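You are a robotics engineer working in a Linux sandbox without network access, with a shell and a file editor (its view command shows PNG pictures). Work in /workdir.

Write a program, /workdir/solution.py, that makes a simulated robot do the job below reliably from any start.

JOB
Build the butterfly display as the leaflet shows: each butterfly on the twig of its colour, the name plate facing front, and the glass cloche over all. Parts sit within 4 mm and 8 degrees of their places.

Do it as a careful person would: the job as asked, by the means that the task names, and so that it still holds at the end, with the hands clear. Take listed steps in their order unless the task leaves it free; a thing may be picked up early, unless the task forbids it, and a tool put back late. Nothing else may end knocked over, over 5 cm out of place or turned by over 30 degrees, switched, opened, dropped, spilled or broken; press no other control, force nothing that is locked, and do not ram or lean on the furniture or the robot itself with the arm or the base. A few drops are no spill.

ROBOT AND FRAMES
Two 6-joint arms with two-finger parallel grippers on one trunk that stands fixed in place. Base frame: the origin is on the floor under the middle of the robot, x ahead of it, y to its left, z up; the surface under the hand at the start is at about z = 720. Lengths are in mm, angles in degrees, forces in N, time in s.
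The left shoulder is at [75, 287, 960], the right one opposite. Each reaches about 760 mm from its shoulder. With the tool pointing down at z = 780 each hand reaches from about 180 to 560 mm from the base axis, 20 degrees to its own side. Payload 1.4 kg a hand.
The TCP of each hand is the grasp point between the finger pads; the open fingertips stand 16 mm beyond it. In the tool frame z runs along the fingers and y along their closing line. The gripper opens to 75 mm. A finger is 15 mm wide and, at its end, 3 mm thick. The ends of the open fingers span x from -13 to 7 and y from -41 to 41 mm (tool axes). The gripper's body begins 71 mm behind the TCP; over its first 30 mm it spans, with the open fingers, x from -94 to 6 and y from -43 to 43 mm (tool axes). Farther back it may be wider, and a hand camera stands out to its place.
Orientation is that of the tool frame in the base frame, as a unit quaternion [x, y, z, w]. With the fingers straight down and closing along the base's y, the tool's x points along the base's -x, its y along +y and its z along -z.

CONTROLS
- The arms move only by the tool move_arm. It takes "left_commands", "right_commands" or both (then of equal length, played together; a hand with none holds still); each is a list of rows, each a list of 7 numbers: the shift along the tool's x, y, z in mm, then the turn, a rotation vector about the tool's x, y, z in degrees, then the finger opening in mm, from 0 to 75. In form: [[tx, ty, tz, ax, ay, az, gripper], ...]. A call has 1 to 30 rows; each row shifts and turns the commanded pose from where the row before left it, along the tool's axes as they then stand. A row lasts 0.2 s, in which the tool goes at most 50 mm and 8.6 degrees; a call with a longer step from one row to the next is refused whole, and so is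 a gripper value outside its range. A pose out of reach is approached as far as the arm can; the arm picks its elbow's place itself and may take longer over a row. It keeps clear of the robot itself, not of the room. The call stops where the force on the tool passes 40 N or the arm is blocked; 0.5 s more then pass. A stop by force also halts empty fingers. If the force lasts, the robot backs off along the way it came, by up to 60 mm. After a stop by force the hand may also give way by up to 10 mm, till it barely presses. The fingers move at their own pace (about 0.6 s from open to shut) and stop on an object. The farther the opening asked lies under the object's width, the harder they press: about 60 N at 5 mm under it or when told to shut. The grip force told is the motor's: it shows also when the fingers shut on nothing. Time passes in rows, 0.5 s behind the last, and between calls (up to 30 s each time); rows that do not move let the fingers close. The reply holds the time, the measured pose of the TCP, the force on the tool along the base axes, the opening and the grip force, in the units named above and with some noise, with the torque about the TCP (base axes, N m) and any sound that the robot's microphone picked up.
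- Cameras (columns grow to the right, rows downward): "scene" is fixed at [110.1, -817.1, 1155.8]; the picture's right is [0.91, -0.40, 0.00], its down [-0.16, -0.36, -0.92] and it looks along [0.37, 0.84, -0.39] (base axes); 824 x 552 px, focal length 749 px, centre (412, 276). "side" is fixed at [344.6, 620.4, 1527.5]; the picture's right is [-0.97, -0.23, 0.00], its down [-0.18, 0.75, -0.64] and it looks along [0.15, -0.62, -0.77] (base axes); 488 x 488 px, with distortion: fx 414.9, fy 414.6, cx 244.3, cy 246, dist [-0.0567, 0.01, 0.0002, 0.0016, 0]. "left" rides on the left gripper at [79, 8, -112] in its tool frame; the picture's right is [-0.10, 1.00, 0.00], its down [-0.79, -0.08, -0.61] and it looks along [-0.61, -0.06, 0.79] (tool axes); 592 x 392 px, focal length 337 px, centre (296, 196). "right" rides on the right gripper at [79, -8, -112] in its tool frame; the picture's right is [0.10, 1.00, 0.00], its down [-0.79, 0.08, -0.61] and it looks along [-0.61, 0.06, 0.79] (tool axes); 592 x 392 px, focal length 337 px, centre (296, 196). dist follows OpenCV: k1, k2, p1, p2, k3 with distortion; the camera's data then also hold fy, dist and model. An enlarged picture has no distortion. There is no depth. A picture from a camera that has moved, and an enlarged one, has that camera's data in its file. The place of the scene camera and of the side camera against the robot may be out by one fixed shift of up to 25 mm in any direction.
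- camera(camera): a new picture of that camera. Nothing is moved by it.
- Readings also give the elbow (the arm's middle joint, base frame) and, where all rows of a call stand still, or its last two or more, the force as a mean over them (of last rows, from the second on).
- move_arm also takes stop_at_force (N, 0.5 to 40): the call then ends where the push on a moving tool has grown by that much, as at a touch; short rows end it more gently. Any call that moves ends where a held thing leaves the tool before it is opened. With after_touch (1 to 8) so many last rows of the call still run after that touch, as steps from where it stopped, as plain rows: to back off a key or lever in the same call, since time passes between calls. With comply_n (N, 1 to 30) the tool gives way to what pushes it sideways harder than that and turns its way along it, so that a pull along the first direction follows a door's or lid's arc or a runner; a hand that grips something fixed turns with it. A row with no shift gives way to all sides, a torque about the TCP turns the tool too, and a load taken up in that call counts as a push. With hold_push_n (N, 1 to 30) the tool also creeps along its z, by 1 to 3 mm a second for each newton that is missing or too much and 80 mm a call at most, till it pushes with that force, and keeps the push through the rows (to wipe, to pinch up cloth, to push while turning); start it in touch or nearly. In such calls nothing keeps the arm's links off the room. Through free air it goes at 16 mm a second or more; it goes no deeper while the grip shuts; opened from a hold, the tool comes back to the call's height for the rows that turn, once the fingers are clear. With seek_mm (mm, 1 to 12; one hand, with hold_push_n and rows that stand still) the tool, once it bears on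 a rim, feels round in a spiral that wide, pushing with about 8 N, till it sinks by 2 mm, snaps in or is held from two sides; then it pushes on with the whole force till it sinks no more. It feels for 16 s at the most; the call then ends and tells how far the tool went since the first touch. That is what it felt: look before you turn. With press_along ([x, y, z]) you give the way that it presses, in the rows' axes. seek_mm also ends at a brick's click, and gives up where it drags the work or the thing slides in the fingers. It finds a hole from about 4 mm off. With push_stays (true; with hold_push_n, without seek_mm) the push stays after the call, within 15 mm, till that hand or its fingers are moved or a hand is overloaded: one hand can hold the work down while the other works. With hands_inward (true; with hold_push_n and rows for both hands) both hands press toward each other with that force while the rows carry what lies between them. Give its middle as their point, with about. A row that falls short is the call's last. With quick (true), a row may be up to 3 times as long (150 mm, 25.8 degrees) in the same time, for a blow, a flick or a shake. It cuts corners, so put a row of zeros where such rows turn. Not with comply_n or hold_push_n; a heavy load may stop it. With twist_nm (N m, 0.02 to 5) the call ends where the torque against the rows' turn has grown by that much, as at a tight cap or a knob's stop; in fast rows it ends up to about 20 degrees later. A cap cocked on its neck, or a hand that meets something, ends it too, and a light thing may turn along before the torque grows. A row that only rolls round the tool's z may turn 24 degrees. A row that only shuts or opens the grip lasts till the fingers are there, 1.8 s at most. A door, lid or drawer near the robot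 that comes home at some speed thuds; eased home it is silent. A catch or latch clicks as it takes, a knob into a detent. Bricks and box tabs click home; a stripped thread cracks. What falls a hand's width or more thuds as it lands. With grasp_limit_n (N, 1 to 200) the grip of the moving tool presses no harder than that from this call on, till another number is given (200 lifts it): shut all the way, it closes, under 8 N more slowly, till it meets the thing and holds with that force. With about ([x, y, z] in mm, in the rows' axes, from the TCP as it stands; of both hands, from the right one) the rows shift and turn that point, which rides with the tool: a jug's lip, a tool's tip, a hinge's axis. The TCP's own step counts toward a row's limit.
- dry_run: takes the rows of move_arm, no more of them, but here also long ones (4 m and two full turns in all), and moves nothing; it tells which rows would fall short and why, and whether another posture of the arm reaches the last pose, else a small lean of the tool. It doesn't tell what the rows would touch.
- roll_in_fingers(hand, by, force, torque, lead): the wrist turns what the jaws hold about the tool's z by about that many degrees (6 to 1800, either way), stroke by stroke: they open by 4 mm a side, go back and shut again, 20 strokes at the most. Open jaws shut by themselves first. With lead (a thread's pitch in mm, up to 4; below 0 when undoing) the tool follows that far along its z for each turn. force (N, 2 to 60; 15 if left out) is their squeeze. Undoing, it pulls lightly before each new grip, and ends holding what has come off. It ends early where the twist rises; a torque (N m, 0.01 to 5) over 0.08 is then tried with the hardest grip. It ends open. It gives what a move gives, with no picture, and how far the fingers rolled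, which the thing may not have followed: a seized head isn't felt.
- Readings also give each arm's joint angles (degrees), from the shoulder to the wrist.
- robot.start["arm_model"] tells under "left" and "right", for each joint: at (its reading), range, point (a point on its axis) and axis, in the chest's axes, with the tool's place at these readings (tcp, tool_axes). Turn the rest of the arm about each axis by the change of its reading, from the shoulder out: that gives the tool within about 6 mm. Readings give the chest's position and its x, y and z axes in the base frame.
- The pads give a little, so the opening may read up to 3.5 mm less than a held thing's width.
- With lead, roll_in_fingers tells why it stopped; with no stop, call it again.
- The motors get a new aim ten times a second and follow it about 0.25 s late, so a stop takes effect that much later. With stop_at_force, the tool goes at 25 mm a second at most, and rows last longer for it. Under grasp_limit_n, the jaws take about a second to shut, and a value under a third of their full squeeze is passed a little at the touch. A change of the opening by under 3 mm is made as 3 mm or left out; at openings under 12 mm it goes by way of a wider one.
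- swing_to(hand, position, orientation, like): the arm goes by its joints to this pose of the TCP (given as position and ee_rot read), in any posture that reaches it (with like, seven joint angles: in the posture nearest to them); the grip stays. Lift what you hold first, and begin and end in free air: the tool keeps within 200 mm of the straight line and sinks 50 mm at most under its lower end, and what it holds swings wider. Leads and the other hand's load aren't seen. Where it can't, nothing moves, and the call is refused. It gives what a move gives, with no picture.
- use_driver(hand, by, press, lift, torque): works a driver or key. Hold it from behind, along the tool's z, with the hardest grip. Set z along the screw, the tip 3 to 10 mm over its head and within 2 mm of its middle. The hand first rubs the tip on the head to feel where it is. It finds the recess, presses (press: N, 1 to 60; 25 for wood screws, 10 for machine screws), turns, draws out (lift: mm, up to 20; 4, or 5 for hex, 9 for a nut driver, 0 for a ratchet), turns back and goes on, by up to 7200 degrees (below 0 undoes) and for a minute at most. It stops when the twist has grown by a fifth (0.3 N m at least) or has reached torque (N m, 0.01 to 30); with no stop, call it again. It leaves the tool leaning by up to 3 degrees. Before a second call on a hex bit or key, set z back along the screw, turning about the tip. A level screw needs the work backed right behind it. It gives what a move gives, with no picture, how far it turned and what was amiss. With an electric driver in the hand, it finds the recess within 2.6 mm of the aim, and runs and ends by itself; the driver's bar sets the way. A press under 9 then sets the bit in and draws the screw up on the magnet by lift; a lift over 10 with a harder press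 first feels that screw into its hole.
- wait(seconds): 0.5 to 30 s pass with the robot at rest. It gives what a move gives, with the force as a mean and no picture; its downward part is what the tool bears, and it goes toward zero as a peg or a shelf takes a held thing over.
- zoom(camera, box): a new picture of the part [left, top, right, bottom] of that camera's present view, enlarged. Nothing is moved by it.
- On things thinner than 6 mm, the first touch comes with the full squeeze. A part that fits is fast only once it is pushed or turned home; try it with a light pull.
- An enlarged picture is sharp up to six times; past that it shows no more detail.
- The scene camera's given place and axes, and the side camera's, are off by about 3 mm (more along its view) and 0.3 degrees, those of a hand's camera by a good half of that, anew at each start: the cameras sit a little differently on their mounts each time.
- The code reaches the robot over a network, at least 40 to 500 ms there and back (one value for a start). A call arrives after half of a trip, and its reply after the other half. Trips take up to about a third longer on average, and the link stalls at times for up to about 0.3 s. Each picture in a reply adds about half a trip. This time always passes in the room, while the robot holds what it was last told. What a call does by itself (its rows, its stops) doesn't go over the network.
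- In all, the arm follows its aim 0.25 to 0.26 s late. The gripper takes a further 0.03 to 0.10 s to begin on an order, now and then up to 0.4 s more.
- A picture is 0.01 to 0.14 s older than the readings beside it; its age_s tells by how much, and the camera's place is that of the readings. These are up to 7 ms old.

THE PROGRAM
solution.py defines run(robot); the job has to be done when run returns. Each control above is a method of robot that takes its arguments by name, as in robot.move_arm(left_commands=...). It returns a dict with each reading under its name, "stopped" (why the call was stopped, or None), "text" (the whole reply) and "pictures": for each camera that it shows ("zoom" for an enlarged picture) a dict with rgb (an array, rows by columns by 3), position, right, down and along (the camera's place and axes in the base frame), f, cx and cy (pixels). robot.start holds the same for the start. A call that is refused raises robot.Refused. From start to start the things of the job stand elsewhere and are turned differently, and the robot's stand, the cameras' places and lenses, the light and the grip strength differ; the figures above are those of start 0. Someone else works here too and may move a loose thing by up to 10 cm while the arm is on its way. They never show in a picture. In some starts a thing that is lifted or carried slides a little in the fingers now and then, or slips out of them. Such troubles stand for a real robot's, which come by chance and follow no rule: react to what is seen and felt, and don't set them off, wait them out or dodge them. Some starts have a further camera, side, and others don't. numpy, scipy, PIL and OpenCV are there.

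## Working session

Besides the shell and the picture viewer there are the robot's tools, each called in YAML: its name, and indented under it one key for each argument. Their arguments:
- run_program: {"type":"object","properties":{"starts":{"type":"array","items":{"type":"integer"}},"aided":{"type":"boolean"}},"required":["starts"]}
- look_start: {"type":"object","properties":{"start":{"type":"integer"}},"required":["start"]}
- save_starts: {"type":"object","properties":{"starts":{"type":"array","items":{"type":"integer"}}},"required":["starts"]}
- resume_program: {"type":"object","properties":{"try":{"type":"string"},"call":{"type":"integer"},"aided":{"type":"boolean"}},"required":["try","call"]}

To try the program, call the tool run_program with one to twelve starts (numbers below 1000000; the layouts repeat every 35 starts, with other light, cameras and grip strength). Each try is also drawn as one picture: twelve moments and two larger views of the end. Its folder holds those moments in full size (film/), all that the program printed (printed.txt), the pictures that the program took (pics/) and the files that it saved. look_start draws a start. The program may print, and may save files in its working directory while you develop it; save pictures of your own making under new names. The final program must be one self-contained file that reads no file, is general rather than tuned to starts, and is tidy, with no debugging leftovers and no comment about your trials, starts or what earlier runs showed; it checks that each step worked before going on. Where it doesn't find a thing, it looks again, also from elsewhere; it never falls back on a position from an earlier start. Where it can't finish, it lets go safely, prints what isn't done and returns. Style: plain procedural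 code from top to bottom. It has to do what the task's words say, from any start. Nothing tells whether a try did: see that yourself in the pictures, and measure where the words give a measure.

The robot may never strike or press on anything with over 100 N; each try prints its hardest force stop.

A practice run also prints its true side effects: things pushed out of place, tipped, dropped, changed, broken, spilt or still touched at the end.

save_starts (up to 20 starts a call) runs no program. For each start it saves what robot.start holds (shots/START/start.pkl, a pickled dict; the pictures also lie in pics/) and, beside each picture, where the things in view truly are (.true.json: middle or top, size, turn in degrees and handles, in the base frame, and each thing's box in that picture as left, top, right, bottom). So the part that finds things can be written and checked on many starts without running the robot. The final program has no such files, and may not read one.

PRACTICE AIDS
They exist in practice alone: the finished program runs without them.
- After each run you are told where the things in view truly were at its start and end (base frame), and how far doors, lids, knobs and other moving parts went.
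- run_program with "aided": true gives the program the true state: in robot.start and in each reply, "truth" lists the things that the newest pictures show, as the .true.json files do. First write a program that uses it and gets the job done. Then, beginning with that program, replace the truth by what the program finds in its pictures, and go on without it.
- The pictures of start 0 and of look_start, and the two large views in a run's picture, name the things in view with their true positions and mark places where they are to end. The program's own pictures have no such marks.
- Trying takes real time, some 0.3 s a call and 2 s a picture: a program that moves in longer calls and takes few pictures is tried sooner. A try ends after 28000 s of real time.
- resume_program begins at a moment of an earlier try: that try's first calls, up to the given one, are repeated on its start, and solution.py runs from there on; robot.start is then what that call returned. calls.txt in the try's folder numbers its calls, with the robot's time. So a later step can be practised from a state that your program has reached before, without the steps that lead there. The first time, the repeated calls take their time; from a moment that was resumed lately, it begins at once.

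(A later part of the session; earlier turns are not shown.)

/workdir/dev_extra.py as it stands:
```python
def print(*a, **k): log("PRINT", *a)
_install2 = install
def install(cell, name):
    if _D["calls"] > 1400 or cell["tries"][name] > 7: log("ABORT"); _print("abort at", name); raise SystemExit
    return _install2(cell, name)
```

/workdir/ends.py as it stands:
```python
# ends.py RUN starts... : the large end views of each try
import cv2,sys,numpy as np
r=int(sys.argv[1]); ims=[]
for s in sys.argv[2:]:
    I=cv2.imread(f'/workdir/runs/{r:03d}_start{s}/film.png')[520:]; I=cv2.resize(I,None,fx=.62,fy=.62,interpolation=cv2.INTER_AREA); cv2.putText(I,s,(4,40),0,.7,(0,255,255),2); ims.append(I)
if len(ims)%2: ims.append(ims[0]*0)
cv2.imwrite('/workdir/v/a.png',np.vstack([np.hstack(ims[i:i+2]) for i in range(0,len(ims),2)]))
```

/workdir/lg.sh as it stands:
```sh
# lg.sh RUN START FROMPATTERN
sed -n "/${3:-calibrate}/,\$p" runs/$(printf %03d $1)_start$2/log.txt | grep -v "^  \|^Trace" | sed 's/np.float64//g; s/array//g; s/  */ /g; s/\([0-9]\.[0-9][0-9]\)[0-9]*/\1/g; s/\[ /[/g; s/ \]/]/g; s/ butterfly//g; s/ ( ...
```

```bash
cd /workdir && cat src/h_handling.py
```

```text
# ---------------------------------------------------------------- handling

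HOVER, EMPTY, GENTLE_GRIP, FULL_GRIP, CLOCHE_MASS = 12.0, 0.4, 40, 200, 0.54
HELD_DOUBTS = {"cloche": (3, 3, 3, 1.5, 1.5, 0.1), "name plate": (1, 2, 2, 4, 0.2, 0.5),
               **dict.fromkeys(BUTTERFLIES, (2, 2, 2, 4, 4, 0.2))}
CLOCHE_STAGES, PUSHES_ASIDE, BRANCH_LEEWAY = (185, 150, 104, 60, 24), (0, 0, 0, 2.6, -2.6), 1.8


def check_hold(cell, arm):
    """Notices when the fingers have lost their part, or when it has slid down and they have it by a thinner place."""
    name = arm["holds"]
    if name and arm["width"] < EMPTY:
        cell["hints"][name] = place = tool_of(arm)[:2, 3]
        if name == "cloche":
            seat = seat_of(cell, name)[:3, 3]
            cell["poses"][name] = shift(seat if norm(place - seat[:2]) < 30 else np.r_[place, TRAY])
        arm.update(holds=None, load=0.0)
        raise Trouble("it is not in the fingers")
    if name and arm["width"] < arm["gripped"] - 5:
        slid = shift(0, 0, -30 if name in BUTTERFLIES else -10) @ held_pose(arm)
        arm.update(held=inv(tool_of(arm)) @ slid, gripped=arm["width"])


def back_off(cell, arm):
    """Opens the fingers a little and draws the hand back along them; at the end of its reach it leans for that."""
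    set_fingers(cell, arm, min(max(arm["width"], arm["gripped"]) + SPARE_OPENING - 2, OPEN))
    tool = tool_of(arm)
    for back, speed in ((14, 0.15), (BACK_OFF, 0.4)):
        pose = tool @ shift(0, 0, -back)
        for _ in range(5):
            if np.isnan(motor_joints(arm, pose)).any():
                pose = moved(pose, np.array([0, 0, 0, 0, -2.0, 0]), pose[:3, 3])
        nudge(cell, arm, pose, speed=speed)


def lift(cell, arm, height):
    """Raises the held part straight up, slowly at first."""
    start, done = arm["joints"], 0
    while done < height:
        done = min(done + (40 if done else 16), height)
        drive(cell, arm, arm["aim"] + raised(arm, start, done) - arm["joints"], 0.3 if done > 16 else 0.15)
        check_hold(cell, arm)


def glance(cell, arm, name, pose):
    """A part's pose as one picture by the hand before it shows it; a rough outline does not tell its distance.

    A fit's outline and its nearness count for more than its colours, which things behind the part may share.
    The plate is only sought close by, as its holder has edges like its own.
    """
    def merit(fit):
        distance = norm(middle_of(name, fit["pose"]) - middle_of(name, pose))
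        return rating_of(name, fit, blockers) * fit["support"] ** 1.5 * np.exp(-distance / 25)

    (point, radius), doubt = focus_of(name, pose, 8), (2.5, 0.1) if name == "cloche" else (2, 0.5)
    picture, blockers = photograph(cell, arm, point, radius), standing_pieces(cell, [name])
    if len(outline(picture, name, pose, blockers)[0]) < 20:
        return pose
    around = shift(ring(4.5, 0, sides=8) @ picture["pose"][:3, :3].T) @ pose
    starts = [pose] if name == "name plate" else [pose, *around]
    starts += [search([picture], name, [start], doubt, blockers)[0] for start in starts]
    best = max((fit_edges([picture], name, start, doubt, blockers, slack=LOOSE) for start in starts), key=merit)
    if rating_of(name, best, blockers) < 0.3 and best["support"] < 0.75:
        raise Trouble("it is no longer where it was")
    view = unit(point - picture["pose"][:3, 3]) * (name in ("snail", "fir cone"))
    return shift(view * (view @ (point - middle_of(name, best["pose"])))) @ best["pose"]


def take(cell, name, move):
    """Grips a part as planned, unless the last looks on the way show it seated; tells whether it did."""
    arm, pose = cell["arms"][move["hand"]], cell["poses"][name]
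    grip = move["aim"] @ move["tool"]
    arm.update(opening=min(move["width"] + SPARE_OPENING, OPEN), gripped=move["width"])
    travel(cell, arm, motor_joints(arm, pose @ grip @ shift(0, 0, -BACK_OFF)))
    for back in (BACK_OFF, 20):
        settle(cell, arm, pose @ grip @ shift(0, 0, -back), 2.5)
        pose = glance(cell, arm, name, pose)
    cell["poses"][name] = pose
    if is_seated(cell, name):
        nudge(cell, arm, pose @ grip @ shift(0, 0, -BACK_OFF))
        return False
    settle(cell, arm, pose @ grip @ shift(0, 0, -7), 1.5, 2)
    settle(cell, arm, pose @ grip, 1.0)
    set_fingers(cell, arm, 0.0, grasp_limit_n=FULL_GRIP if name == "cloche" else GENTLE_GRIP)
    if not max(move["width"] - 4.5, EMPTY) < arm["width"] < move["width"] + 4:
        back_off(cell, arm)
        raise Trouble("the fingers did not shut on it")
    if name in BUTTERFLIES:
        set_fingers(cell, arm, 0.0, grasp_limit_n=FULL_GRIP)
    held = inv(move["tool"]) if name == "name plate" else inv(tool_of(arm)) @ pose @ move["aim"]
    arm.update(holds=name, held=held, drift=np.zeros(3), watched=np.zeros(3), gripped=arm["width"], pushes=0,
               load=CLOCHE_MASS * (name == "cloche"))
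    cell["poses"].pop(name)
    return True


def watch(cell, arm, seat):
    """Brings the other hand's camera to a new side from which it sees the held part's foot over its seat.

    It looks along the fingers' closing line if it can, as their own camera looks across that.
    """
    name, pose, watcher = arm["holds"], held_pose(arm), other_arm(cell, arm)
    if name == "cloche":
        points, distances = apply(pose, ring(82, 0, sides=12)) * (1, 1, 0.7), (340, 400, 460)
    else:
        entry, tip, distances = SEATS[name][2], pose[2, 3] - seat[2, 3], (230, 280, 340, 420, 520)
        levels = ((5, entry + 1), (5, (entry + tip) / 2), (5, tip), (5, tip + 5), (8, tip + entry + 2))
        points = apply(seat, np.concatenate([ring(*level, sides=5) for level in levels]))
    middle = points.mean(axis=0)
    joints, eyes = viewpoints(watcher, middle, distances, (0, 12, 24, 34, 44, 54))
    blockers = standing_pieces(cell) + arm_pieces(arm, arm["joints"], arm["width"]) + placed_pieces(name, pose)
    blind, views = np.mean([hidden(point, eyes, blockers) for point in points], axis=0), unit(eyes - middle)
    if name == "cloche":
        slant = 60 * (unit(views[:, :2]) @ unit(arm["watched"][:2])) ** 2 + 60 * np.abs(views[:, 2] - 0.6)
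    else:
        slant = 9 / (0.15 + (views @ tool_of(arm)[:3, 1]) ** 2) + 10 * views[:, 2]
        slant += 50 * np.maximum(views @ arm["watched"], 0) ** 8
    costs = (70 * blind + slant + norm(eyes - middle) / 25 + np.abs(joints - watcher["joints"]).max(axis=1) / 15
             + RANDOM.uniform(0, 3, len(eyes)))
    if not go_to_best(cell, watcher, joints, costs, 35) and name == "cloche":
        raise Trouble("the other hand finds no place to watch from")
    arm["watched"] = unit((tool_of(watcher) @ watcher["camera"])[:3, 3] - middle)


def pictures_of(cell, arm, seat):
    """Pictures of the held part and its seat: by its own hand's camera, then by the other's.

    The other looks from two sides at the cloche's rim and at an ornament's peg, which their own hand hardly sees.
    """
    name, pose, watcher = arm["holds"], held_pose(arm), other_arm(cell, arm)
    own = focus = (middle_of(name, pose) + seat[:3, 3]) / 2, SHAPES[name]["radius"] + 25
    if name == "cloche":
        own, focus = focus_of(name, pose, 8), ((pose + seat)[:3, 3] / 2, 90 + 0.35 * (pose - seat)[2, 3])
    pictures = [photograph(cell, arm, *own), photograph(cell, watcher, *focus)]
    if name in ROUND:
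        watch(cell, arm, seat)
        pictures.append(photograph(cell, watcher, *focus))
    return pictures


def shares_found(fit):
    """For each picture of a fit, the share of the outline that was found; little outline counts as mostly found."""
    return (fit["found"] + 7) / (fit["sought"] + 10)


def fit_held(cell, pictures, name, start):
    """Fits a held part near a pose; the farther off a fit lies, the better its outline has to match.

    Outline that a fit puts out of sight counts as not found.
    """
    doubt, small = np.array(HELD_DOUBTS.get(name, (2, 2, 2, 4, 4, 4))), name != "cloche"
    blockers, top = standing_pieces(cell), apply(start, 1.4 * SHAPES[name]["middle"])
    expected = [0.8 * len(outline(picture, name, start, blockers)[0]) for picture in pictures]

    def merit(fit):
        change, share = inv(start) @ fit["pose"], fit["found"].sum() / (fit["sought"].sum() + 10)
        return share + shares_found(fit).mean() - 0.04 * np.sqrt(norm(change[:3, 3]) + tilt_of(change))

    def best_from(poses, widening):
        poses = [*poses, search(pictures, name, [start], widening * doubt, blockers)[0]]
        fits = [fit_edges(pictures, name, pose, doubt, blockers, slack=TIGHT) for pose in poses]
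        return max((dict(fit, sought=np.maximum(fit["sought"], expected)) for fit in fits), key=merit)

    tipped = moved(start, np.r_[np.diag(doubt)[3:5], -np.diag(doubt)[3:5]], top)
    along_view = shift(np.outer((-8, -4, 4, 8), unit(top - pictures[0]["pose"][:3, 3]))) @ start
    best = best_from([start, *tipped, *along_view] if small else [start], 1)
    for widening in (2, 3, 4):
        if shares_found(best).min() < (0.6 if small else 0.4):
            fit = best_from(shift(np.outer((-5, 5), (widening - 1) * UP)) @ start if small else [], widening)
            best = fit if merit(fit) > merit(best) + 0.1 else best
    return best


def observe(cell, arm, host, place):
    """The held part's pose against its host as the cameras see it, and the readings' error in the tool's axes."""
    name, read, axes = arm["holds"], held_pose(arm), tool_of(arm)[:3, :3]
    taken, drift = pictures_of(cell, arm, cell["poses"][host] @ place), axes @ arm["drift"]
    taken[0]["pose"] = shift(drift) @ taken[0]["pose"]
    pictures = registered(cell, taken, host, placed_pieces(name, read))
    if not pictures and host != "tray":
        raise HostMissing("the %s is not seen where it was" % host)
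    if host in STANDS and pictures[0]["adrift"]:
        raise Trouble("its own hand's camera does not make out the %s" % host)
    pictures = pictures or taken
    change = apply(pictures[0]["pose"] @ inv(taken[0]["pose"]), read[:3, 3]) - read[:3, 3]
    for picture in pictures[1:]:
        picture["other_arm"] = [(piece, shift(drift + change) @ pose) for piece, pose in picture["other_arm"]]
    fit = fit_held(cell, pictures, name, shift(change) @ read)
    if fit["support"] < 0.33 or (name != "cloche" and np.sum(shares_found(fit) > 0.35) < 2):
        raise Trouble("it does not sit in the fingers as expected")
    return fit["pose"], axes.T @ (drift + change)


def measure(cell, arm, host, place):
    """Notes how the part is seen to sit in the fingers; gives the change in mm and degrees."""
    before = held_pose(arm)
    pose, arm["drift"] = observe(cell, arm, host, place)
    arm["held"] = inv(tool_of(arm)) @ pose
    change = inv(before) @ pose
    return norm(change[:3, 3]), tilt_of(change)


def over(cell, arm, host, place, height):
    """The tool's pose that has the held part at a height over a place on a host."""
    return shift(0, 0, height) @ cell["poses"][host] @ place @ inv(arm["held"])


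def line_up(cell, arm, host, place, entry):
    """Brings the held part just over a place on a host, as both cameras see it."""
    if not try_travel(cell, arm, motor_joints(arm, over(cell, arm, host, place, entry + HOVER + 8))):
        travel(cell, arm, motor_joints(arm, over(cell, arm, host, place, entry + HOVER)))
    check_hold(cell, arm)
    settle(cell, arm, over(cell, arm, host, place, entry + HOVER), 2.5, 2)
    watch(cell, arm, cell["poses"][host] @ place)
    held, levels = arm["held"], []
    for index in range(5):
        distance, angle = measure(cell, arm, host, place)
        levels.append((cell["poses"][host] @ place)[2, 3])
        if levels[-1] < levels[0] - 2:
            arm["held"] = held
            raise Trouble("it presses on the %s" % host)
        stages = rough_joints(arm, np.array([over(cell, arm, host, place, height) for height in (0, entry + 4.5)]))
        if angle > 10 or joint_room(stages).min() < 0:
            raise Trouble("it has turned in the fingers")
        if clearance(arm_pieces(arm, stages[0], arm["width"]), obstacles(cell, arm), 0) < 3 * TIGHTEST:
            raise Trouble("as it sits in the fingers, the arm would meet something")
        if index and distance < 1 and angle < 1.5:
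            break
        settle(cell, arm, over(cell, arm, host, place, entry + 4.5), 1.2, 4)


def line_up_cloche(cell, arm, place):
    """Lowers the cloche over the display by stages, each after looks at its rim from two sides."""
    offset = held_pose(arm)[:3, 3] - (cell["poses"]["base"] @ place)[:3, 3]
    height = offset[2] if norm(offset[:2]) < 20 else CLOCHE_STAGES[0]
    if norm(offset[:2]) >= 20:
        travel(cell, arm, motor_joints(arm, over(cell, arm, "base", place, height + 3)))
    watch(cell, arm, cell["poses"]["base"] @ place)
    for stage in [height] + [stage for stage in CLOCHE_STAGES if stage < height - 5]:
        for step in np.linspace(height, stage, int((height - stage) / 16) + 2)[1:]:
            settle(cell, arm, over(cell, arm, "base", place, step), 1.5, 3)
        for _ in range(4):
            if measure(cell, arm, "base", place)[0] < 2:
                break
            settle(cell, arm, over(cell, arm, "base", place, stage), 1.2, 4)
        height = stage


def way_to_middle(cell, host, place):
    """How a place on a branch has to shift for the branch to come to the middle of its play."""
    middle = true_seat(cell, host)
    return ((middle - middle @ spin(2, yaws_of(cell, host)[1])) @ place)[:2, 3]


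def sink(cell, arm, host, place, entry):
    """Lowers the held part into its seat, and sees at two depths that it is going in.

    After some misses it feels for the hole along the watching camera's line of sight, where that tells least.
    Once the part is in a branch, it takes that to the middle of its play.
    """
    def offset():
        return (inv(goal) @ held_pose(arm))[:3, 3]

    def aim(height, share):
        approach(cell, arm, goal @ shift(0, 0, height) @ inv(arm["held"]), share)
        check_hold(cell, arm)

    def is_seen_down_to(height):
        pose = observe(cell, arm, host, place)[0]
        seen = (inv(cell["poses"][host] @ place) @ pose)[:3, 3]
        return norm(seen[:2]) < 5 and seen[2] < height

    for _ in range(2):
        aside = PUSHES_ASIDE[arm["pushes"] % len(PUSHES_ASIDE)] * arm["watched"]
        goal, arm["pushes"] = shift(aside) @ cell["poses"][host] @ place, arm["pushes"] + 1
        for index in range(10):
            if norm(offset()[:2]) < 0.45 + 0.07 * index and entry - 0.5 < offset()[2] < entry + 3.5:
                break
            aim(entry + 2, 0.75)
        hovering = arm["aim"]
        for share in (1.0, 0.7):
            if offset()[2] > entry - 4.5 and norm(offset()[:2]) < 3:
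                aim(entry - 6, share)
        if offset()[2] < entry - 2:
            break
        drive(cell, arm, hovering, 0.15)
    if offset()[2] < entry - 2 and is_seen_down_to(entry - 2.8):
        middle = (true_seat(cell, host) if host in STANDS else cell["poses"][host]) @ place
        goal = frame(between(goal, middle, 0.6)[:3, :3], middle[:3, 3])
        for share in (1.0, 0.8, 0.8):
            if offset()[2] > 1.5 or (norm(offset()[:2]) > 1.5 and host in STANDS):
                aim(0.3, share)
        for index in range(3):
            if not is_seen_down_to(6 if arm["holds"] in BUTTERFLIES else 3.2):
                break
            if host not in STANDS or abs(yaws_of(cell, host)[1]) < BRANCH_LEEWAY or index == 2:
                return
            goal[:2, 3] = held_pose(arm)[:2, 3] + way_to_middle(cell, host, place)
            aim(0.3, 1.0)
    drive(cell, arm, hovering, 0.15)
    raise Trouble("it does not go in")


def let_go(cell, arm, pose):
    """Eases the held part's weight off the arm and releases it; it then has this pose."""
    if arm["load"]:
        arm["load"] = 0.0
        for _ in range(2):
            drive(cell, arm, arm["joints"], 0.1)
    cell["poses"][arm["holds"]] = pose
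    arm["holds"] = None
    back_off(cell, arm)


def straighten(cell, arm, move):
    """Turns a butterfly that is gripped in its sleeve, and lets go; lifting it could draw the branch out."""
    name, start = arm["holds"], held_pose(arm)
    (host, place, _), change = SEATS[name], inv(move["start"]) @ move["end"]
    try:
        for share in np.linspace(0, 1, int(norm(turn_of(change)) / 8) + 2)[1:]:
            settle(cell, arm, between(start, start @ change, share) @ inv(arm["held"]), 0.8, 4 if share == 1 else 1)
        for _ in range(2):
            picture = photograph(cell, arm, *focus_of(host, cell["poses"][host], 5))
            seen = registered(cell, [picture], host, placed_pieces(name, held_pose(arm)))
            if not seen or abs(yaws_of(cell, host)[1]) < BRANCH_LEEWAY:
                break
            approach(cell, arm, shift(*way_to_middle(cell, host, place), 0) @ tool_of(arm))
    finally:
        let_go(cell, arm, move["end"])


def lay(cell, arm, pose):
    """Lays the held part on the tray at this pose, if there is a way there."""
    tool = pose @ inv(arm["held"])
    if not try_travel(cell, arm, motor_joints(arm, shift(0, 0, 25) @ tool)):
        return False
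    settle(cell, arm, shift(0, 0, 10) @ tool, 2, 2)
    settle(cell, arm, tool, 1.5, 2)
    let_go(cell, arm, held_pose(arm))
    return True


def put(cell, arm, move):
    """Takes the held part to the end of a planned move and lets go of it there."""
    name = arm["holds"]
    host, entry = SEATS[name][0] if move["final"] else "tray", SEATS[name][2]
    place = inv(cell["poses"][host]) @ move["end"]
    if not move["final"] and height_over_floor(name, move["end"]) < 1:
        if not lay(cell, arm, move["end"]):
            raise Trouble("there is no clear way to where it can be gripped anew")
        return
    if name == "cloche":
        line_up_cloche(cell, arm, place)
    else:
        line_up(cell, arm, host, place, entry)
    sink(cell, arm, host, place, entry)
    let_go(cell, arm, cell["poses"][host] @ place)


def set_down(cell, arm):
    """Lays the held part on a free place of the tray as it is held, and lets go."""
    name, cloud = arm["holds"], obstacles(cell, arm)
    for spot in free_spots(cloud, 0):
        for yaw, pitch in itertools.product((0, 40, -40), (0, 20, 35)):
            tool = shift(spot) @ pointing(yaw, pitch)
            tool = shift(0, 0, max(-height_over_floor(name, tool @ arm["held"]), TRAY + 22)) @ tool
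            if joint_room(rough_joints(arm, tool)) > 3 and gap_at(arm, tool, arm["width"], cloud) > 3:
                if lay(cell, arm, tool @ arm["held"]):
                    return
    raise Trouble("there is no place to set it down")


def is_seated(cell, name):
    """Whether a part is in its seat; a butterfly that was set often, or has passed before, may be turned more."""
    error = inv(seat_of(cell, name)) @ cell["poses"][name]
    tilt, yaw, offset = tilt_of(error), np.abs(yaws_of(cell, name)).max(), apply(error, PIVOT) - PIVOT
    if name == "cloche":
        return norm(offset[:2]) < 5 and offset[2] < 3.2 and tilt < 2
    leeway = np.interp(cell["tries"][name], (1, 6, 9), (4.2, 6.3, 180)) + 0.8 * (name in cell["done"])
    straight = name in ROUND or yaw < (leeway if name in BUTTERFLIES else 20)
    return norm(offset[:2]) < 4 and offset[2] < 3 and tilt < 10 and straight


def seen_seated(cell, pictures, name):
    """Whether these pictures show a part in its seat."""
    pictures = registered(cell, pictures, SEATS[name][0]) or pictures
    doubt = (2.5, 0.1) if name == "cloche" else (1.5, 3)
    pose, rating = match(cell, pictures, name, cell["poses"][name], doubt, (0.5, 0.08))
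    if rating > 0.4:
        cell["poses"][name] = pose
    return rating > 0.4 and is_seated(cell, name)


def recover(cell, arm, move, trouble, attempt):
    """Lifts a part that did not go in; if its host is missing, makes way and looks for the base."""
    name, missing = arm["holds"], isinstance(trouble, HostMissing)
    if norm(held_pose(arm)[:2, 3] - move["end"][:2, 3]) < 25:
        height = CLOCHE_LIFT if name == "cloche" and (missing or attempt > 3) else 30
        lift(cell, arm, move["end"][2, 3] + height - held_pose(arm)[2, 3])
    if missing:
        if name != "cloche":
            try_travel(cell, arm, REST)
        seek_base(cell)


def deliver(cell, move):
    """Moves the gripped part, by new plans if need be; gives the move that did it, or None if it was laid aside."""
    arm = cell["arms"][move["hand"]]
    name = arm["holds"]
    if move["in_place"]:
        straighten(cell, arm, move)
        return move
    lift(cell, arm, CLOCHE_LIFT if name == "cloche" else LIFT)
    for attempt in range(7):
        try:
            put(cell, arm, move)
            return move
        except Trouble as trouble:
            check_hold(cell, arm)
            if not arm["holds"]:
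                raise
            print("%s: %s; trying again" % (name, trouble))
            recover(cell, arm, move, trouble, attempt)
        move = plan(cell, name, attempt > 3, move["away_from"])
        if not move:
            break
    return set_down(cell, arm)


def make_room(cell, name):
    """Moves the nearest loose part away from one that cannot be gripped where it lies."""
    point = middle_of(name, cell["poses"][name])
    gaps = {other: norm(apply(pose, SHAPES[other]["cloud"]) - point).min() for other, pose in cell["poses"].items()
            if other in LYING_TILT and other not in (name, *cell["done"])}
    for other in sorted((other for other in gaps if gaps[other] < 70), key=gaps.get):
        locate(cell, other)
        move = plan(cell, other, away_from=point)
        if move:
            if take(cell, other, move):
                deliver(cell, move)
            return


def install(cell, name):
    """Moves a part once, into its seat or toward it; tells whether it is then seen seated."""
    locate(cell, name)
    if is_seated(cell, name):
        return True
    if name != "cloche":
        mind_cloche(cell, cell["poses"][name][:3, 3])
    move = plan(cell, name)
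    if not move:
        if cell["tries"][name] > 1:
            make_room(cell, name)
        raise Trouble("no grip reaches both the part and its seat")
    if not take(cell, name, move):
        return True
    move = deliver(cell, move)
    if not move or not move["final"]:
        return False
    lookers = [move["hand"]] if name == "cloche" else HANDS
    pictures = [photograph(cell, cell["arms"][hand], *focus_of(name, move["end"], 25)) for hand in lookers]
    return seen_seated(cell, pictures, name)
```

```bash
cd /workdir && cp solution.py solution_final_2120.py && python3 build.py && nproc && free -g
```

```text
2551 lines
2
               total        used        free      shared  buff/cache   available
Mem:               3           0           3           0           0           3
Swap:              0           0           0
```

run_program:
  starts: [588,871]

```text
start 588: the program ran to its end; ended at 1849 s after 1213 calls; force stops 0; side effects: none; picture: runs/066_start588/film.png
truly, at the start (base frame, mm): round cloche base middle [463.0, -51.0, 747.0], turned -89.0 degrees; lower branch middle [340.0, 110.0, 754.0], turned -89.0 degrees; blue butterfly middle [445.0, -311.0, 763.0], turned -89.0 degrees; orange butterfly middle [521.0, -340.0, 763.0], turned -89.0 degrees; white butterfly middle [371.0, -357.0, 763.0], turned -89.0 degrees; green butterfly middle [519.0, -190.0, 763.0], turned -89.0 degrees; upper branch middle [459.0, 132.0, 764.0], turned -81.0 degrees; yellow butterfly middle [372.0, -432.0, 763.0], turned -89.0 degrees; red butterfly middle [520.0, -265.0, 763.0], turned -89.0 degrees; pink butterfly middle [370.0, -282.0, 763.0], turned -89.0 degrees; teal butterfly middle [446.0, -386.0, 763.0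], turned -89.0 degrees; purple butterfly middle [445.0, -236.0, 763.0], turned -89.0 degrees; snail shell middle [433.0, 439.0, 735.0], turned 137.0 degrees; toadstool middle [412.0, 227.0, 750.0], turned 22.0 degrees; fir cone middle [347.0, 442.0, 742.0], turned 37.0 degrees; butterfly name plate middle [323.0, -52.0, 748.0], turned -89.0 degrees
truly, at the end (base frame, mm): round cloche base middle [463.0, -51.0, 747.0], turned -89.0 degrees; lower branch middle [482.0, -51.0, 784.0], turned -89.0 degrees; blue butterfly middle [464.0, 2.0, 816.0], turned -92.0 degrees; orange butterfly middle [468.0, -104.0, 816.0], turned -90.0 degrees; white butterfly middle [506.0, -25.0, 816.0], turned -95.0 degrees; green butterfly middle [507.0, -74.0, 816.0], turned -92.0 degrees; upper branch middle [464.0, -51.0, 837.0], turned -90.0 degrees; yellow butterfly middle [441.0, -22.0, 870.0], turned -93.0 degrees; red butterfly middle [439.0, -79.0, 870.0], turned -91.0 degrees; pink butterfly middle [490.0, -17.0, 870.0], turned -89.0 degrees; teal butterfly middle [488.0, -83.0, 870.0], turned -94.0 degrees; purple butterfly middle [468.0, -51.0, 889.0], turned -90.0 degrees; snail shell middle [429.0, -51.0, 773.0], turned -35.0 degrees; toadstool middle [428.0, -8.0, 778.0], turned 63.0 degrees; fir cone middle [429.0, -94.0, 779.0], turned 70.0 degrees; butterfly name plate middle [403.0, -51.0, 771.0], turned -89.0 degrees

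start 871: the program ran to its end; ended at 1407 s after 951 calls; force stops 0; side effects: none; picture: runs/066_start871/film.png
truly, at the start (base frame, mm): round cloche base middle [477.0, -93.0, 747.0], turned -89.0 degrees; lower branch middle [404.0, 96.0, 765.0], turned -89.0 degrees; blue butterfly middle [461.0, -353.0, 763.0], turned -89.0 degrees; orange butterfly middle [537.0, -382.0, 763.0], turned -89.0 degrees; white butterfly middle [387.0, -399.0, 763.0], turned -89.0 degrees; green butterfly middle [534.0, -232.0, 763.0], turned -89.0 degrees; upper branch middle [545.0, 89.0, 768.0], turned -89.0 degrees; yellow butterfly middle [389.0, -474.0, 763.0], turned -89.0 degrees; red butterfly middle [536.0, -307.0, 763.0], turned -89.0 degrees; pink butterfly middle [386.0, -324.0, 763.0], turned -89.0 degrees; teal butterfly middle [463.0, -428.0, 763.0], turned -89.0 degrees; purple butterfly middle [460.0, -278.0, 763.0], turned -89.0 degrees; snail shell middle [621.0, 134.0, 744.0], turned 81.0 degrees; toadstool middle [472.0, 122.0, 750.0], turned 35.0 degrees; fir cone middle [338.0, 316.0, 751.0], turned 165.0 degrees; butterfly name plate middle [337.0, -95.0, 748.0], turned -89.0 degrees
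truly, at the end (base frame, mm): round cloche base middle [477.0, -93.0, 747.0], turned -89.0 degrees; lower branch middle [497.0, -93.0, 784.0], turned -89.0 degrees; blue butterfly middle [479.0, -39.0, 816.0], turned -90.0 degrees; orange butterfly middle [484.0, -144.0, 816.0], turned -89.0 degrees; white butterfly middle [521.0, -67.0, 816.0], turned -89.0 degrees; green butterfly middle [522.0, -119.0, 816.0], turned -89.0 degrees; upper branch middle [478.0, -93.0, 837.0], turned -89.0 degrees; yellow butterfly middle [455.0, -63.0, 870.0], turned -89.0 degrees; red butterfly middle [456.0, -122.0, 870.0], turned -89.0 degrees; pink butterfly middle [503.0, -60.0, 870.0], turned -89.0 degrees; teal butterfly middle [502.0, -125.0, 870.0], turned -89.0 degrees; purple butterfly middle [481.0, -95.0, 889.0], turned -86.0 degrees; snail shell middle [443.0, -94.0, 773.0], turned 29.0 degrees; toadstool middle [442.0, -50.0, 778.0], turned 46.0 degrees; fir cone middle [443.0, -136.0, 779.0], turned 102.0 degrees; butterfly name plate middle [417.0, -94.0, 771.0], turned -88.0 degrees
```

```bash
cd /workdir && cat brief.sh lg2.sh && ./brief.sh 66
```

```text
# brief.sh RUN : prints, drops, stops per start
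for d in runs/0$1_start*; do echo "== ${d##*start}"; grep -hE "DROP|PRINT|ABORT| ! |is_seated cloche|straighten" $d/log.txt | grep -v "PRINT calls" | cut -c1-150; done
# lg2.sh RUN START FROMCALL TOCALL : terse log without match lines (M=1 keeps them)
W=${W:-150} ./lg.sh $1 $2 | sed 's/^\[\([0-9]*\) [0-9]*s\]/\1/' | awk -v a=$3 -v b=$4 '$1>=a && $1<=b' | grep -v "locate $\|locate$\|put $\|put$\|put TROUBLE\|sink TROUBLE\|observe TROUBLE\|take TROUBLE" | { if [ -z "$M" ]; then grep -v " match #" | sed 's/registered \(#[0-9]*\) \[[^]]*\] \(.* yaw [-0-9.]*\).*/\1 \2/; s/ drift.*//; s/observe //'; else cat; fi; }
== 588
[491 758s] PRINT orange butterfly: it does not go in; trying again
[508 778s] PRINT orange butterfly: it does not go in; trying again
[527 803s] PRINT orange butterfly: it does not go in; trying again
[550 828s] PRINT orange butterfly: it does not go in; trying again
[574 858s] PRINT orange butterfly: it does not go in; trying again
[641 954s] PRINT orange butterfly: it does not go in; trying again
[706 1030s] straighten  (17.6s)
[1020 1518s] straighten  (32.2s)
[1045 1567s] straighten  (25.8s)
[1082 1643s] straighten  (21.1s)
[1108 1697s] is_seated cloche False [ 70.2 365.3 -27.3   0.2   0.4   0. ] (0.0s)
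[1114 1707s] is_seated cloche False [ 70.8 364.5 -25.6   0.2   0.4   0. ] (0.0s)
[1211 1843s] is_seated cloche True [ 1.4 -1.3  0.5  0.   0.  -0. ] (0.0s)
[1213 1849s] PRINT The display is complete.
== 871
[795 1170s] PRINT red butterfly: it does not go in; trying again
[842 1246s] is_seated cloche False [ 57.3 349.6 -27.8   0.4   0.2   0. ] (0.0s)
[848 1257s] is_seated cloche False [ 54.9 348.2 -25.7   0.4   0.2   0. ] (0.0s)
[949 1401s] is_seated cloche True [ 0.4 -1.3  0.2  0.   0.   0. ] (0.0s)
[951 1407s] PRINT The display is complete.
```

```bash
cd /workdir && grep -E "=====|is_seated|review|straighten" runs/066_start588/log.txt | sed 's/^\[\([0-9]*\) [0-9]*s\]/\1/' | cut -c1-110 | awk '$1>280'
```

```text
284 is_seated fir cone True [ -1.5  -1.2  -0.8   3.    3.5 179.4] (0.0s)
284 is_seated snail True [ -0.   -1.2   0.8  -3.1  -0.4 -31.8] (0.0s)
284 is_seated toadstool True [  0.1  -0.5  -0.1  -0.5   0.8 115.1] (0.0s)
284 is_seated name plate True [ 0.8  0.7 -0.1  0.2 -0.4  0. ] (0.0s)
284 review  (18.4s)
284 ===== lower branch
289 is_seated lower branch False [-152.3  175.1  -18.3   29.2   21.1    5.6] (0.0s)
298 is_seated lower branch False [-151.4  175.   -19.1   28.6   20.7    5.2] (0.0s)
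327 is_seated lower branch True [-0.2  0.1 -0.7  0.1  0.4  0.6] (0.0s)
327 ===== blue butterfly
331 is_seated blue butterfly False [ -27.8 -312.1  -53.3    0.    -0.    -0.3] (0.0s)
335 is_seated blue butterfly False [ -28.2 -311.5  -53.8   -0.1   -0.    -0.5] (0.0s)
372 is_seated blue butterfly True [ 0.7 -1.  -0.2 -2.7  1.2 -0.8] (0.0s)
372 ===== white butterfly
376 is_seated white butterfly False [-141.3 -330.1  -51.    -0.8   -0.1   -0. ] (0.0s)
380 is_seated white butterfly False [-142.3 -329.6  -51.4   -0.5   -0.8   -0. ] (0.0s)
410 is_seated white butterfly True [-0.9 -0.5 -0.  -3.1  1.4  0.4] (0.0s)
410 ===== green butterfly
415 is_seated green butterfly False [   9.7 -115.1  -51.5   -0.2   -0.6   -0.1] (0.0s)
419 is_seated green butterfly False [   9.3 -113.9  -51.9   -0.2   -1.     0.1] (0.0s)
453 is_seated green butterfly True [ 0.4 -0.4  0.2 -1.  -0.4 -0.2] (0.0s)
453 ===== orange butterfly
457 is_seated orange butterfly False [  48.3 -238.7  -50.    -0.8   -0.4   -0.5] (0.0s)
462 is_seated orange butterfly False [  48.5 -237.2  -50.3   -0.8   -0.1   -0.6] (0.0s)
594 ===== orange butterfly
599 is_seated orange butterfly False [-100.3 -255.3  -12.5   -7.6   -0.4  -60.1] (0.0s)
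603 is_seated orange butterfly False [ -99.4 -253.5  -13.4   -7.2    0.   -59.7] (0.0s)
684 is_seated orange butterfly False [-0.3  0.7 -0.2 -1.6  2.   7.4] (0.0s)
684 ===== orange butterfly
689 is_seated orange butterfly False [-0.   0.9 -0.7 -0.8  2.2  7.4] (0.0s)
694 is_seated orange butterfly False [-0.   1.1 -0.7 -0.6  2.4  7.4] (0.0s)
706 straighten  (17.6s)
708 is_seated orange butterfly True [-0.6 -0.7 -0.3  0.4  2.   1.1] (0.0s)
718 is_seated fir cone True [  -1.9   -1.8   -0.9   -4.    -4.9 -179.4] (0.0s)
718 is_seated snail True [ -0.1  -0.8   0.7  -2.3  -0.4 -31. ] (0.0s)
718 is_seated toadstool True [ -0.3  -0.7  -0.1  -0.5   1.3 111.6] (0.0s)
718 is_seated name plate True [ 0.8  0.7 -0.1  0.3 -0.5  0.1] (0.0s)
718 is_seated blue butterfly True [-0.3 -0.9  0.6 -0.7 -2.8  0.3] (0.0s)
718 is_seated white butterfly True [-0.7 -1.3  0.4 -2.6 -2.3 -1.9] (0.0s)
718 is_seated green butterfly True [ 0.   0.5  0.4 -0.1 -3.7 -0.2] (0.0s)
718 is_seated orange butterfly True [ 0.   1.  -0.2  3.8  1.1  2.2] (0.0s)
718 review  (22.1s)
718 ===== upper branch
723 is_seated upper branch False [ -7.2 185.1 -73.9   0.5  -0.3   9.9] (0.0s)
731 is_seated upper branch False [ -8.5 183.1 -73.    0.2  -0.3   9.7] (0.0s)
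774 is_seated upper branch True [-0.  -0.8 -0.2  0.1  0.4  2. ] (0.0s)
774 ===== pink butterfly
779 is_seated pink butterfly False [-151.2 -248.8 -107.2    0.1    0.5   -7.8] (0.0s)
785 is_seated pink butterfly False [-151.8 -249.  -108.4    0.    -0.    -7.4] (0.0s)
815 is_seated pink butterfly True [ 0.5 -0.8  0.1 -0.7 -0.1  1.3] (0.0s)
815 ===== yellow butterfly
819 is_seated yellow butterfly False [ -82.5 -407.7 -104.4   -0.6    0.3   -1.3] (0.0s)
823 is_seated yellow butterfly False [ -82.4 -407.1 -104.8   -0.6   -0.4   -1.2] (0.0s)
853 is_seated yellow butterfly True [ 0.2 -0.7  0.2 -1.6 -0.7 -2.5] (0.0s)
853 ===== purple butterfly
857 is_seated purple butterfly False [ -28.4 -185.3 -125.1   -0.8   -0.6   -1.3] (0.0s)
862 is_seated purple butterfly False [ -29.8 -185.1 -125.    -0.5   -0.3   -1.3] (0.0s)
894 is_seated purple butterfly True [ 0.5 -0.1  0.5 -2.2 -0.8 -0.5] (0.0s)
894 ===== teal butterfly
898 is_seated teal butterfly False [ -54.3 -300.2 -104.6   -0.6    0.    -1.2] (0.0s)
903 is_seated teal butterfly False [ -54.9 -300.9 -105.3   -0.7   -0.2   -1.1] (0.0s)
937 is_seated teal butterfly True [ 0.1 -1.  -0.2 -2.3  3.4 -1.2] (0.0s)
937 ===== red butterfly
941 is_seated red butterfly False [  69.2 -187.5 -108.    -0.2    0.8   -2.3] (0.0s)
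948 is_seated red butterfly False [  68.7 -186.7 -109.1    0.2    0.7   -1.9] (0.0s)
984 is_seated red butterfly True [-0.   0.1 -0.3 -0.4  0.1 -1.5] (0.0s)
995 is_seated fir cone True [  -2.3   -3.8   -1.1   -5.5  -10.7 -178.3] (0.0s)
995 is_seated snail True [  0.2  -0.7   1.   -2.1  -0.6 -27.8] (0.0s)
995 is_seated toadstool True [ -0.3  -1.   -0.1  -0.7   2.1 111.9] (0.0s)
995 is_seated name plate True [ 1.   0.4  0.8 -1.9 -1.1 -0.6] (0.0s)
995 is_seated blue butterfly True [ 0.3 -1.1  0.8  0.9 -1.4 -3.4] (0.0s)
995 is_seated white butterfly False [ 0.7 -0.9  0.3  1.4  2.3 -6. ] (0.0s)
995 is_seated green butterfly True [ 1.5  0.9 -0.1  1.2 -4.5 -0.3] (0.0s)
995 is_seated orange butterfly True [ 0.6  0.8 -0.1  3.3 -3.8  0.4] (0.0s)
995 is_seated pink butterfly True [-0.4 -0.7  0.5  2.3  2.9  1.1] (0.0s)
995 is_seated yellow butterfly True [-0.5 -0.4  0.1  2.4  2.5 -2.6] (0.0s)
995 is_seated purple butterfly True [ 0.5  0.2 -0.1  3.3  1.2 -0.8] (0.0s)
995 is_seated teal butterfly True [-0.4  0.  -0.1  2.1 -2.9 -1. ] (0.0s)
995 is_seated red butterfly True [-0.4  0.2 -0.3 -0.  -0.3 -0.3] (0.0s)
995 review  (33.4s)
995 ===== white butterfly
999 is_seated white butterfly False [ 0.9 -0.4 -0.6  1.9  3.5 -6.3] (0.0s)
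1006 is_seated white butterfly False [ 1.3  0.6 -0.7  2.7  3.5 -6.2] (0.0s)
1020 straighten  (32.2s)
1022 ===== white butterfly
1027 is_seated white butterfly False [-0.2  1.1  0.4  1.4 -0.1  8.6] (0.0s)
1033 is_seated white butterfly False [-0.3 -0.6 -0.2  1.6  0.2  7.7] (0.0s)
1045 straighten  (25.8s)
1047 is_seated white butterfly False [ 0.2  0.1 -0.1  0.1 -0.  -5.9] (0.0s)
1047 ===== white butterfly
1052 is_seated white butterfly True [ 4.5 -1.   0.6 -0.2 -5.7 -2.9] (0.0s)
1062 is_seated fir cone True [  -2.2   -4.2   -1.3   -4.4  -12.3 -178.4] (0.0s)
1062 is_seated snail True [  0.   -1.    1.   -2.2   0.2 -27.5] (0.0s)
1062 is_seated toadstool True [ -0.2  -0.7  -0.4  -0.9   1.2 111.6] (0.0s)
1062 is_seated name plate True [ 0.7  0.4  0.4 -0.7 -0.1  0.4] (0.0s)
1062 is_seated blue butterfly True [-0.1 -0.9  1.9 -3.8  2.1 -2.8] (0.0s)
1062 is_seated green butterfly True [ 0.8  0.5 -0.2 -2.7 -0.1 -1.4] (0.0s)
1062 is_seated orange butterfly True [ 0.2  1.1  0.5  3.5  3.6 -0.4] (0.0s)
1062 is_seated pink butterfly True [-0.3 -0.8  0.2  1.7 -2.4  1.5] (0.0s)
1062 is_seated yellow butterfly False [-0.2 -0.4  0.2  2.3  2.8 -2.2] (0.0s)
1062 is_seated purple butterfly True [ 0.2  0.2 -0.   2.5 -3.2 -0.3] (0.0s)
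1062 is_seated teal butterfly False [-0.6  0.4 -0.3  3.1 -2.1 -0.7] (0.0s)
1062 is_seated red butterfly True [-0.5  0.3 -0.2  3.4 -0.9 -0.4] (0.0s)
1062 is_seated white butterfly True [-0.1 -1.1  0.1 -0.3  1.3 -5.9] (0.0s)
1062 review  (30.6s)
1062 ===== teal butterfly
1066 is_seated teal butterfly False [-0.   0.4 -0.5  2.6 -2.7 -0.6] (0.0s)
1071 is_seated teal butterfly False [-0.2 -0.5 -0.3  2.8 -2.9 -0.7] (0.0s)
1082 straighten  (21.1s)
1084 is_seated teal butterfly False [ 0.4 -0.2 -0.1 -1.2 -0.4 -3.7] (0.0s)
1084 ===== teal butterfly
1088 is_seated teal butterfly True [ 0.3  0.   0.1 -1.3  0.9 -3.9] (0.0s)
1088 ===== yellow butterfly
1092 is_seated yellow butterfly True [ 0.6 -0.1 -0.2  2.   1.6 -2.4] (0.0s)
1102 is_seated fir cone True [  -2.2   -3.9   -1.3   -4.4  -11.4 -178.5] (0.0s)
1102 is_seated snail True [ -0.3  -0.3   0.3  -2.6  -0.3 -57.7] (0.0s)
1102 is_seated toadstool True [ -0.6  -0.9  -0.6  -2.    2.1 114.1] (0.0s)
1102 is_seated name plate True [ 1.2  0.3  0.2 -0.5 -0.1  0.2] (0.0s)
1102 is_seated blue butterfly True [ 0.3 -1.1  1.5 -3.2 -1.9 -3. ] (0.0s)
1102 is_seated green butterfly True [ 0.8  0.7 -0.4 -2.8 -0.4 -1.6] (0.0s)
1102 is_seated orange butterfly True [ 0.3  0.9  0.6  3.2  3.8 -0.4] (0.0s)
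1102 is_seated pink butterfly True [-0.6 -1.1  0.7  0.2  3.9  1.5] (0.0s)
1102 is_seated purple butterfly True [ 0.1 -0.3  0.1  0.5  2.8  0.1] (0.0s)
1102 is_seated red butterfly True [-0.8 -0.3 -0.2 -3.  -0.9 -0.2] (0.0s)
1102 is_seated white butterfly True [-0.5 -0.6 -0.3  0.1  1.5 -6. ] (0.0s)
1102 is_seated teal butterfly True [-0.4 -0.5 -0.  -2.1  2.  -3.8] (0.0s)
1102 is_seated yellow butterfly True [-0.5 -0.6  0.2  2.1  2.8 -2.3] (0.0s)
1102 review  (32.4s)
1102 ===== cloche
1108 is_seated cloche False [ 70.2 365.3 -27.3   0.2   0.4   0. ] (0.0s)
1114 is_seated cloche False [ 70.8 364.5 -25.6   0.2   0.4   0. ] (0.0s)
1211 is_seated cloche True [ 1.4 -1.3  0.5  0.   0.  -0. ] (0.0s)
```

```bash
cd /workdir && export OMP_NUM_THREADS=1 && python3 ends.py 66 588 871
```

```text
(no output)
```

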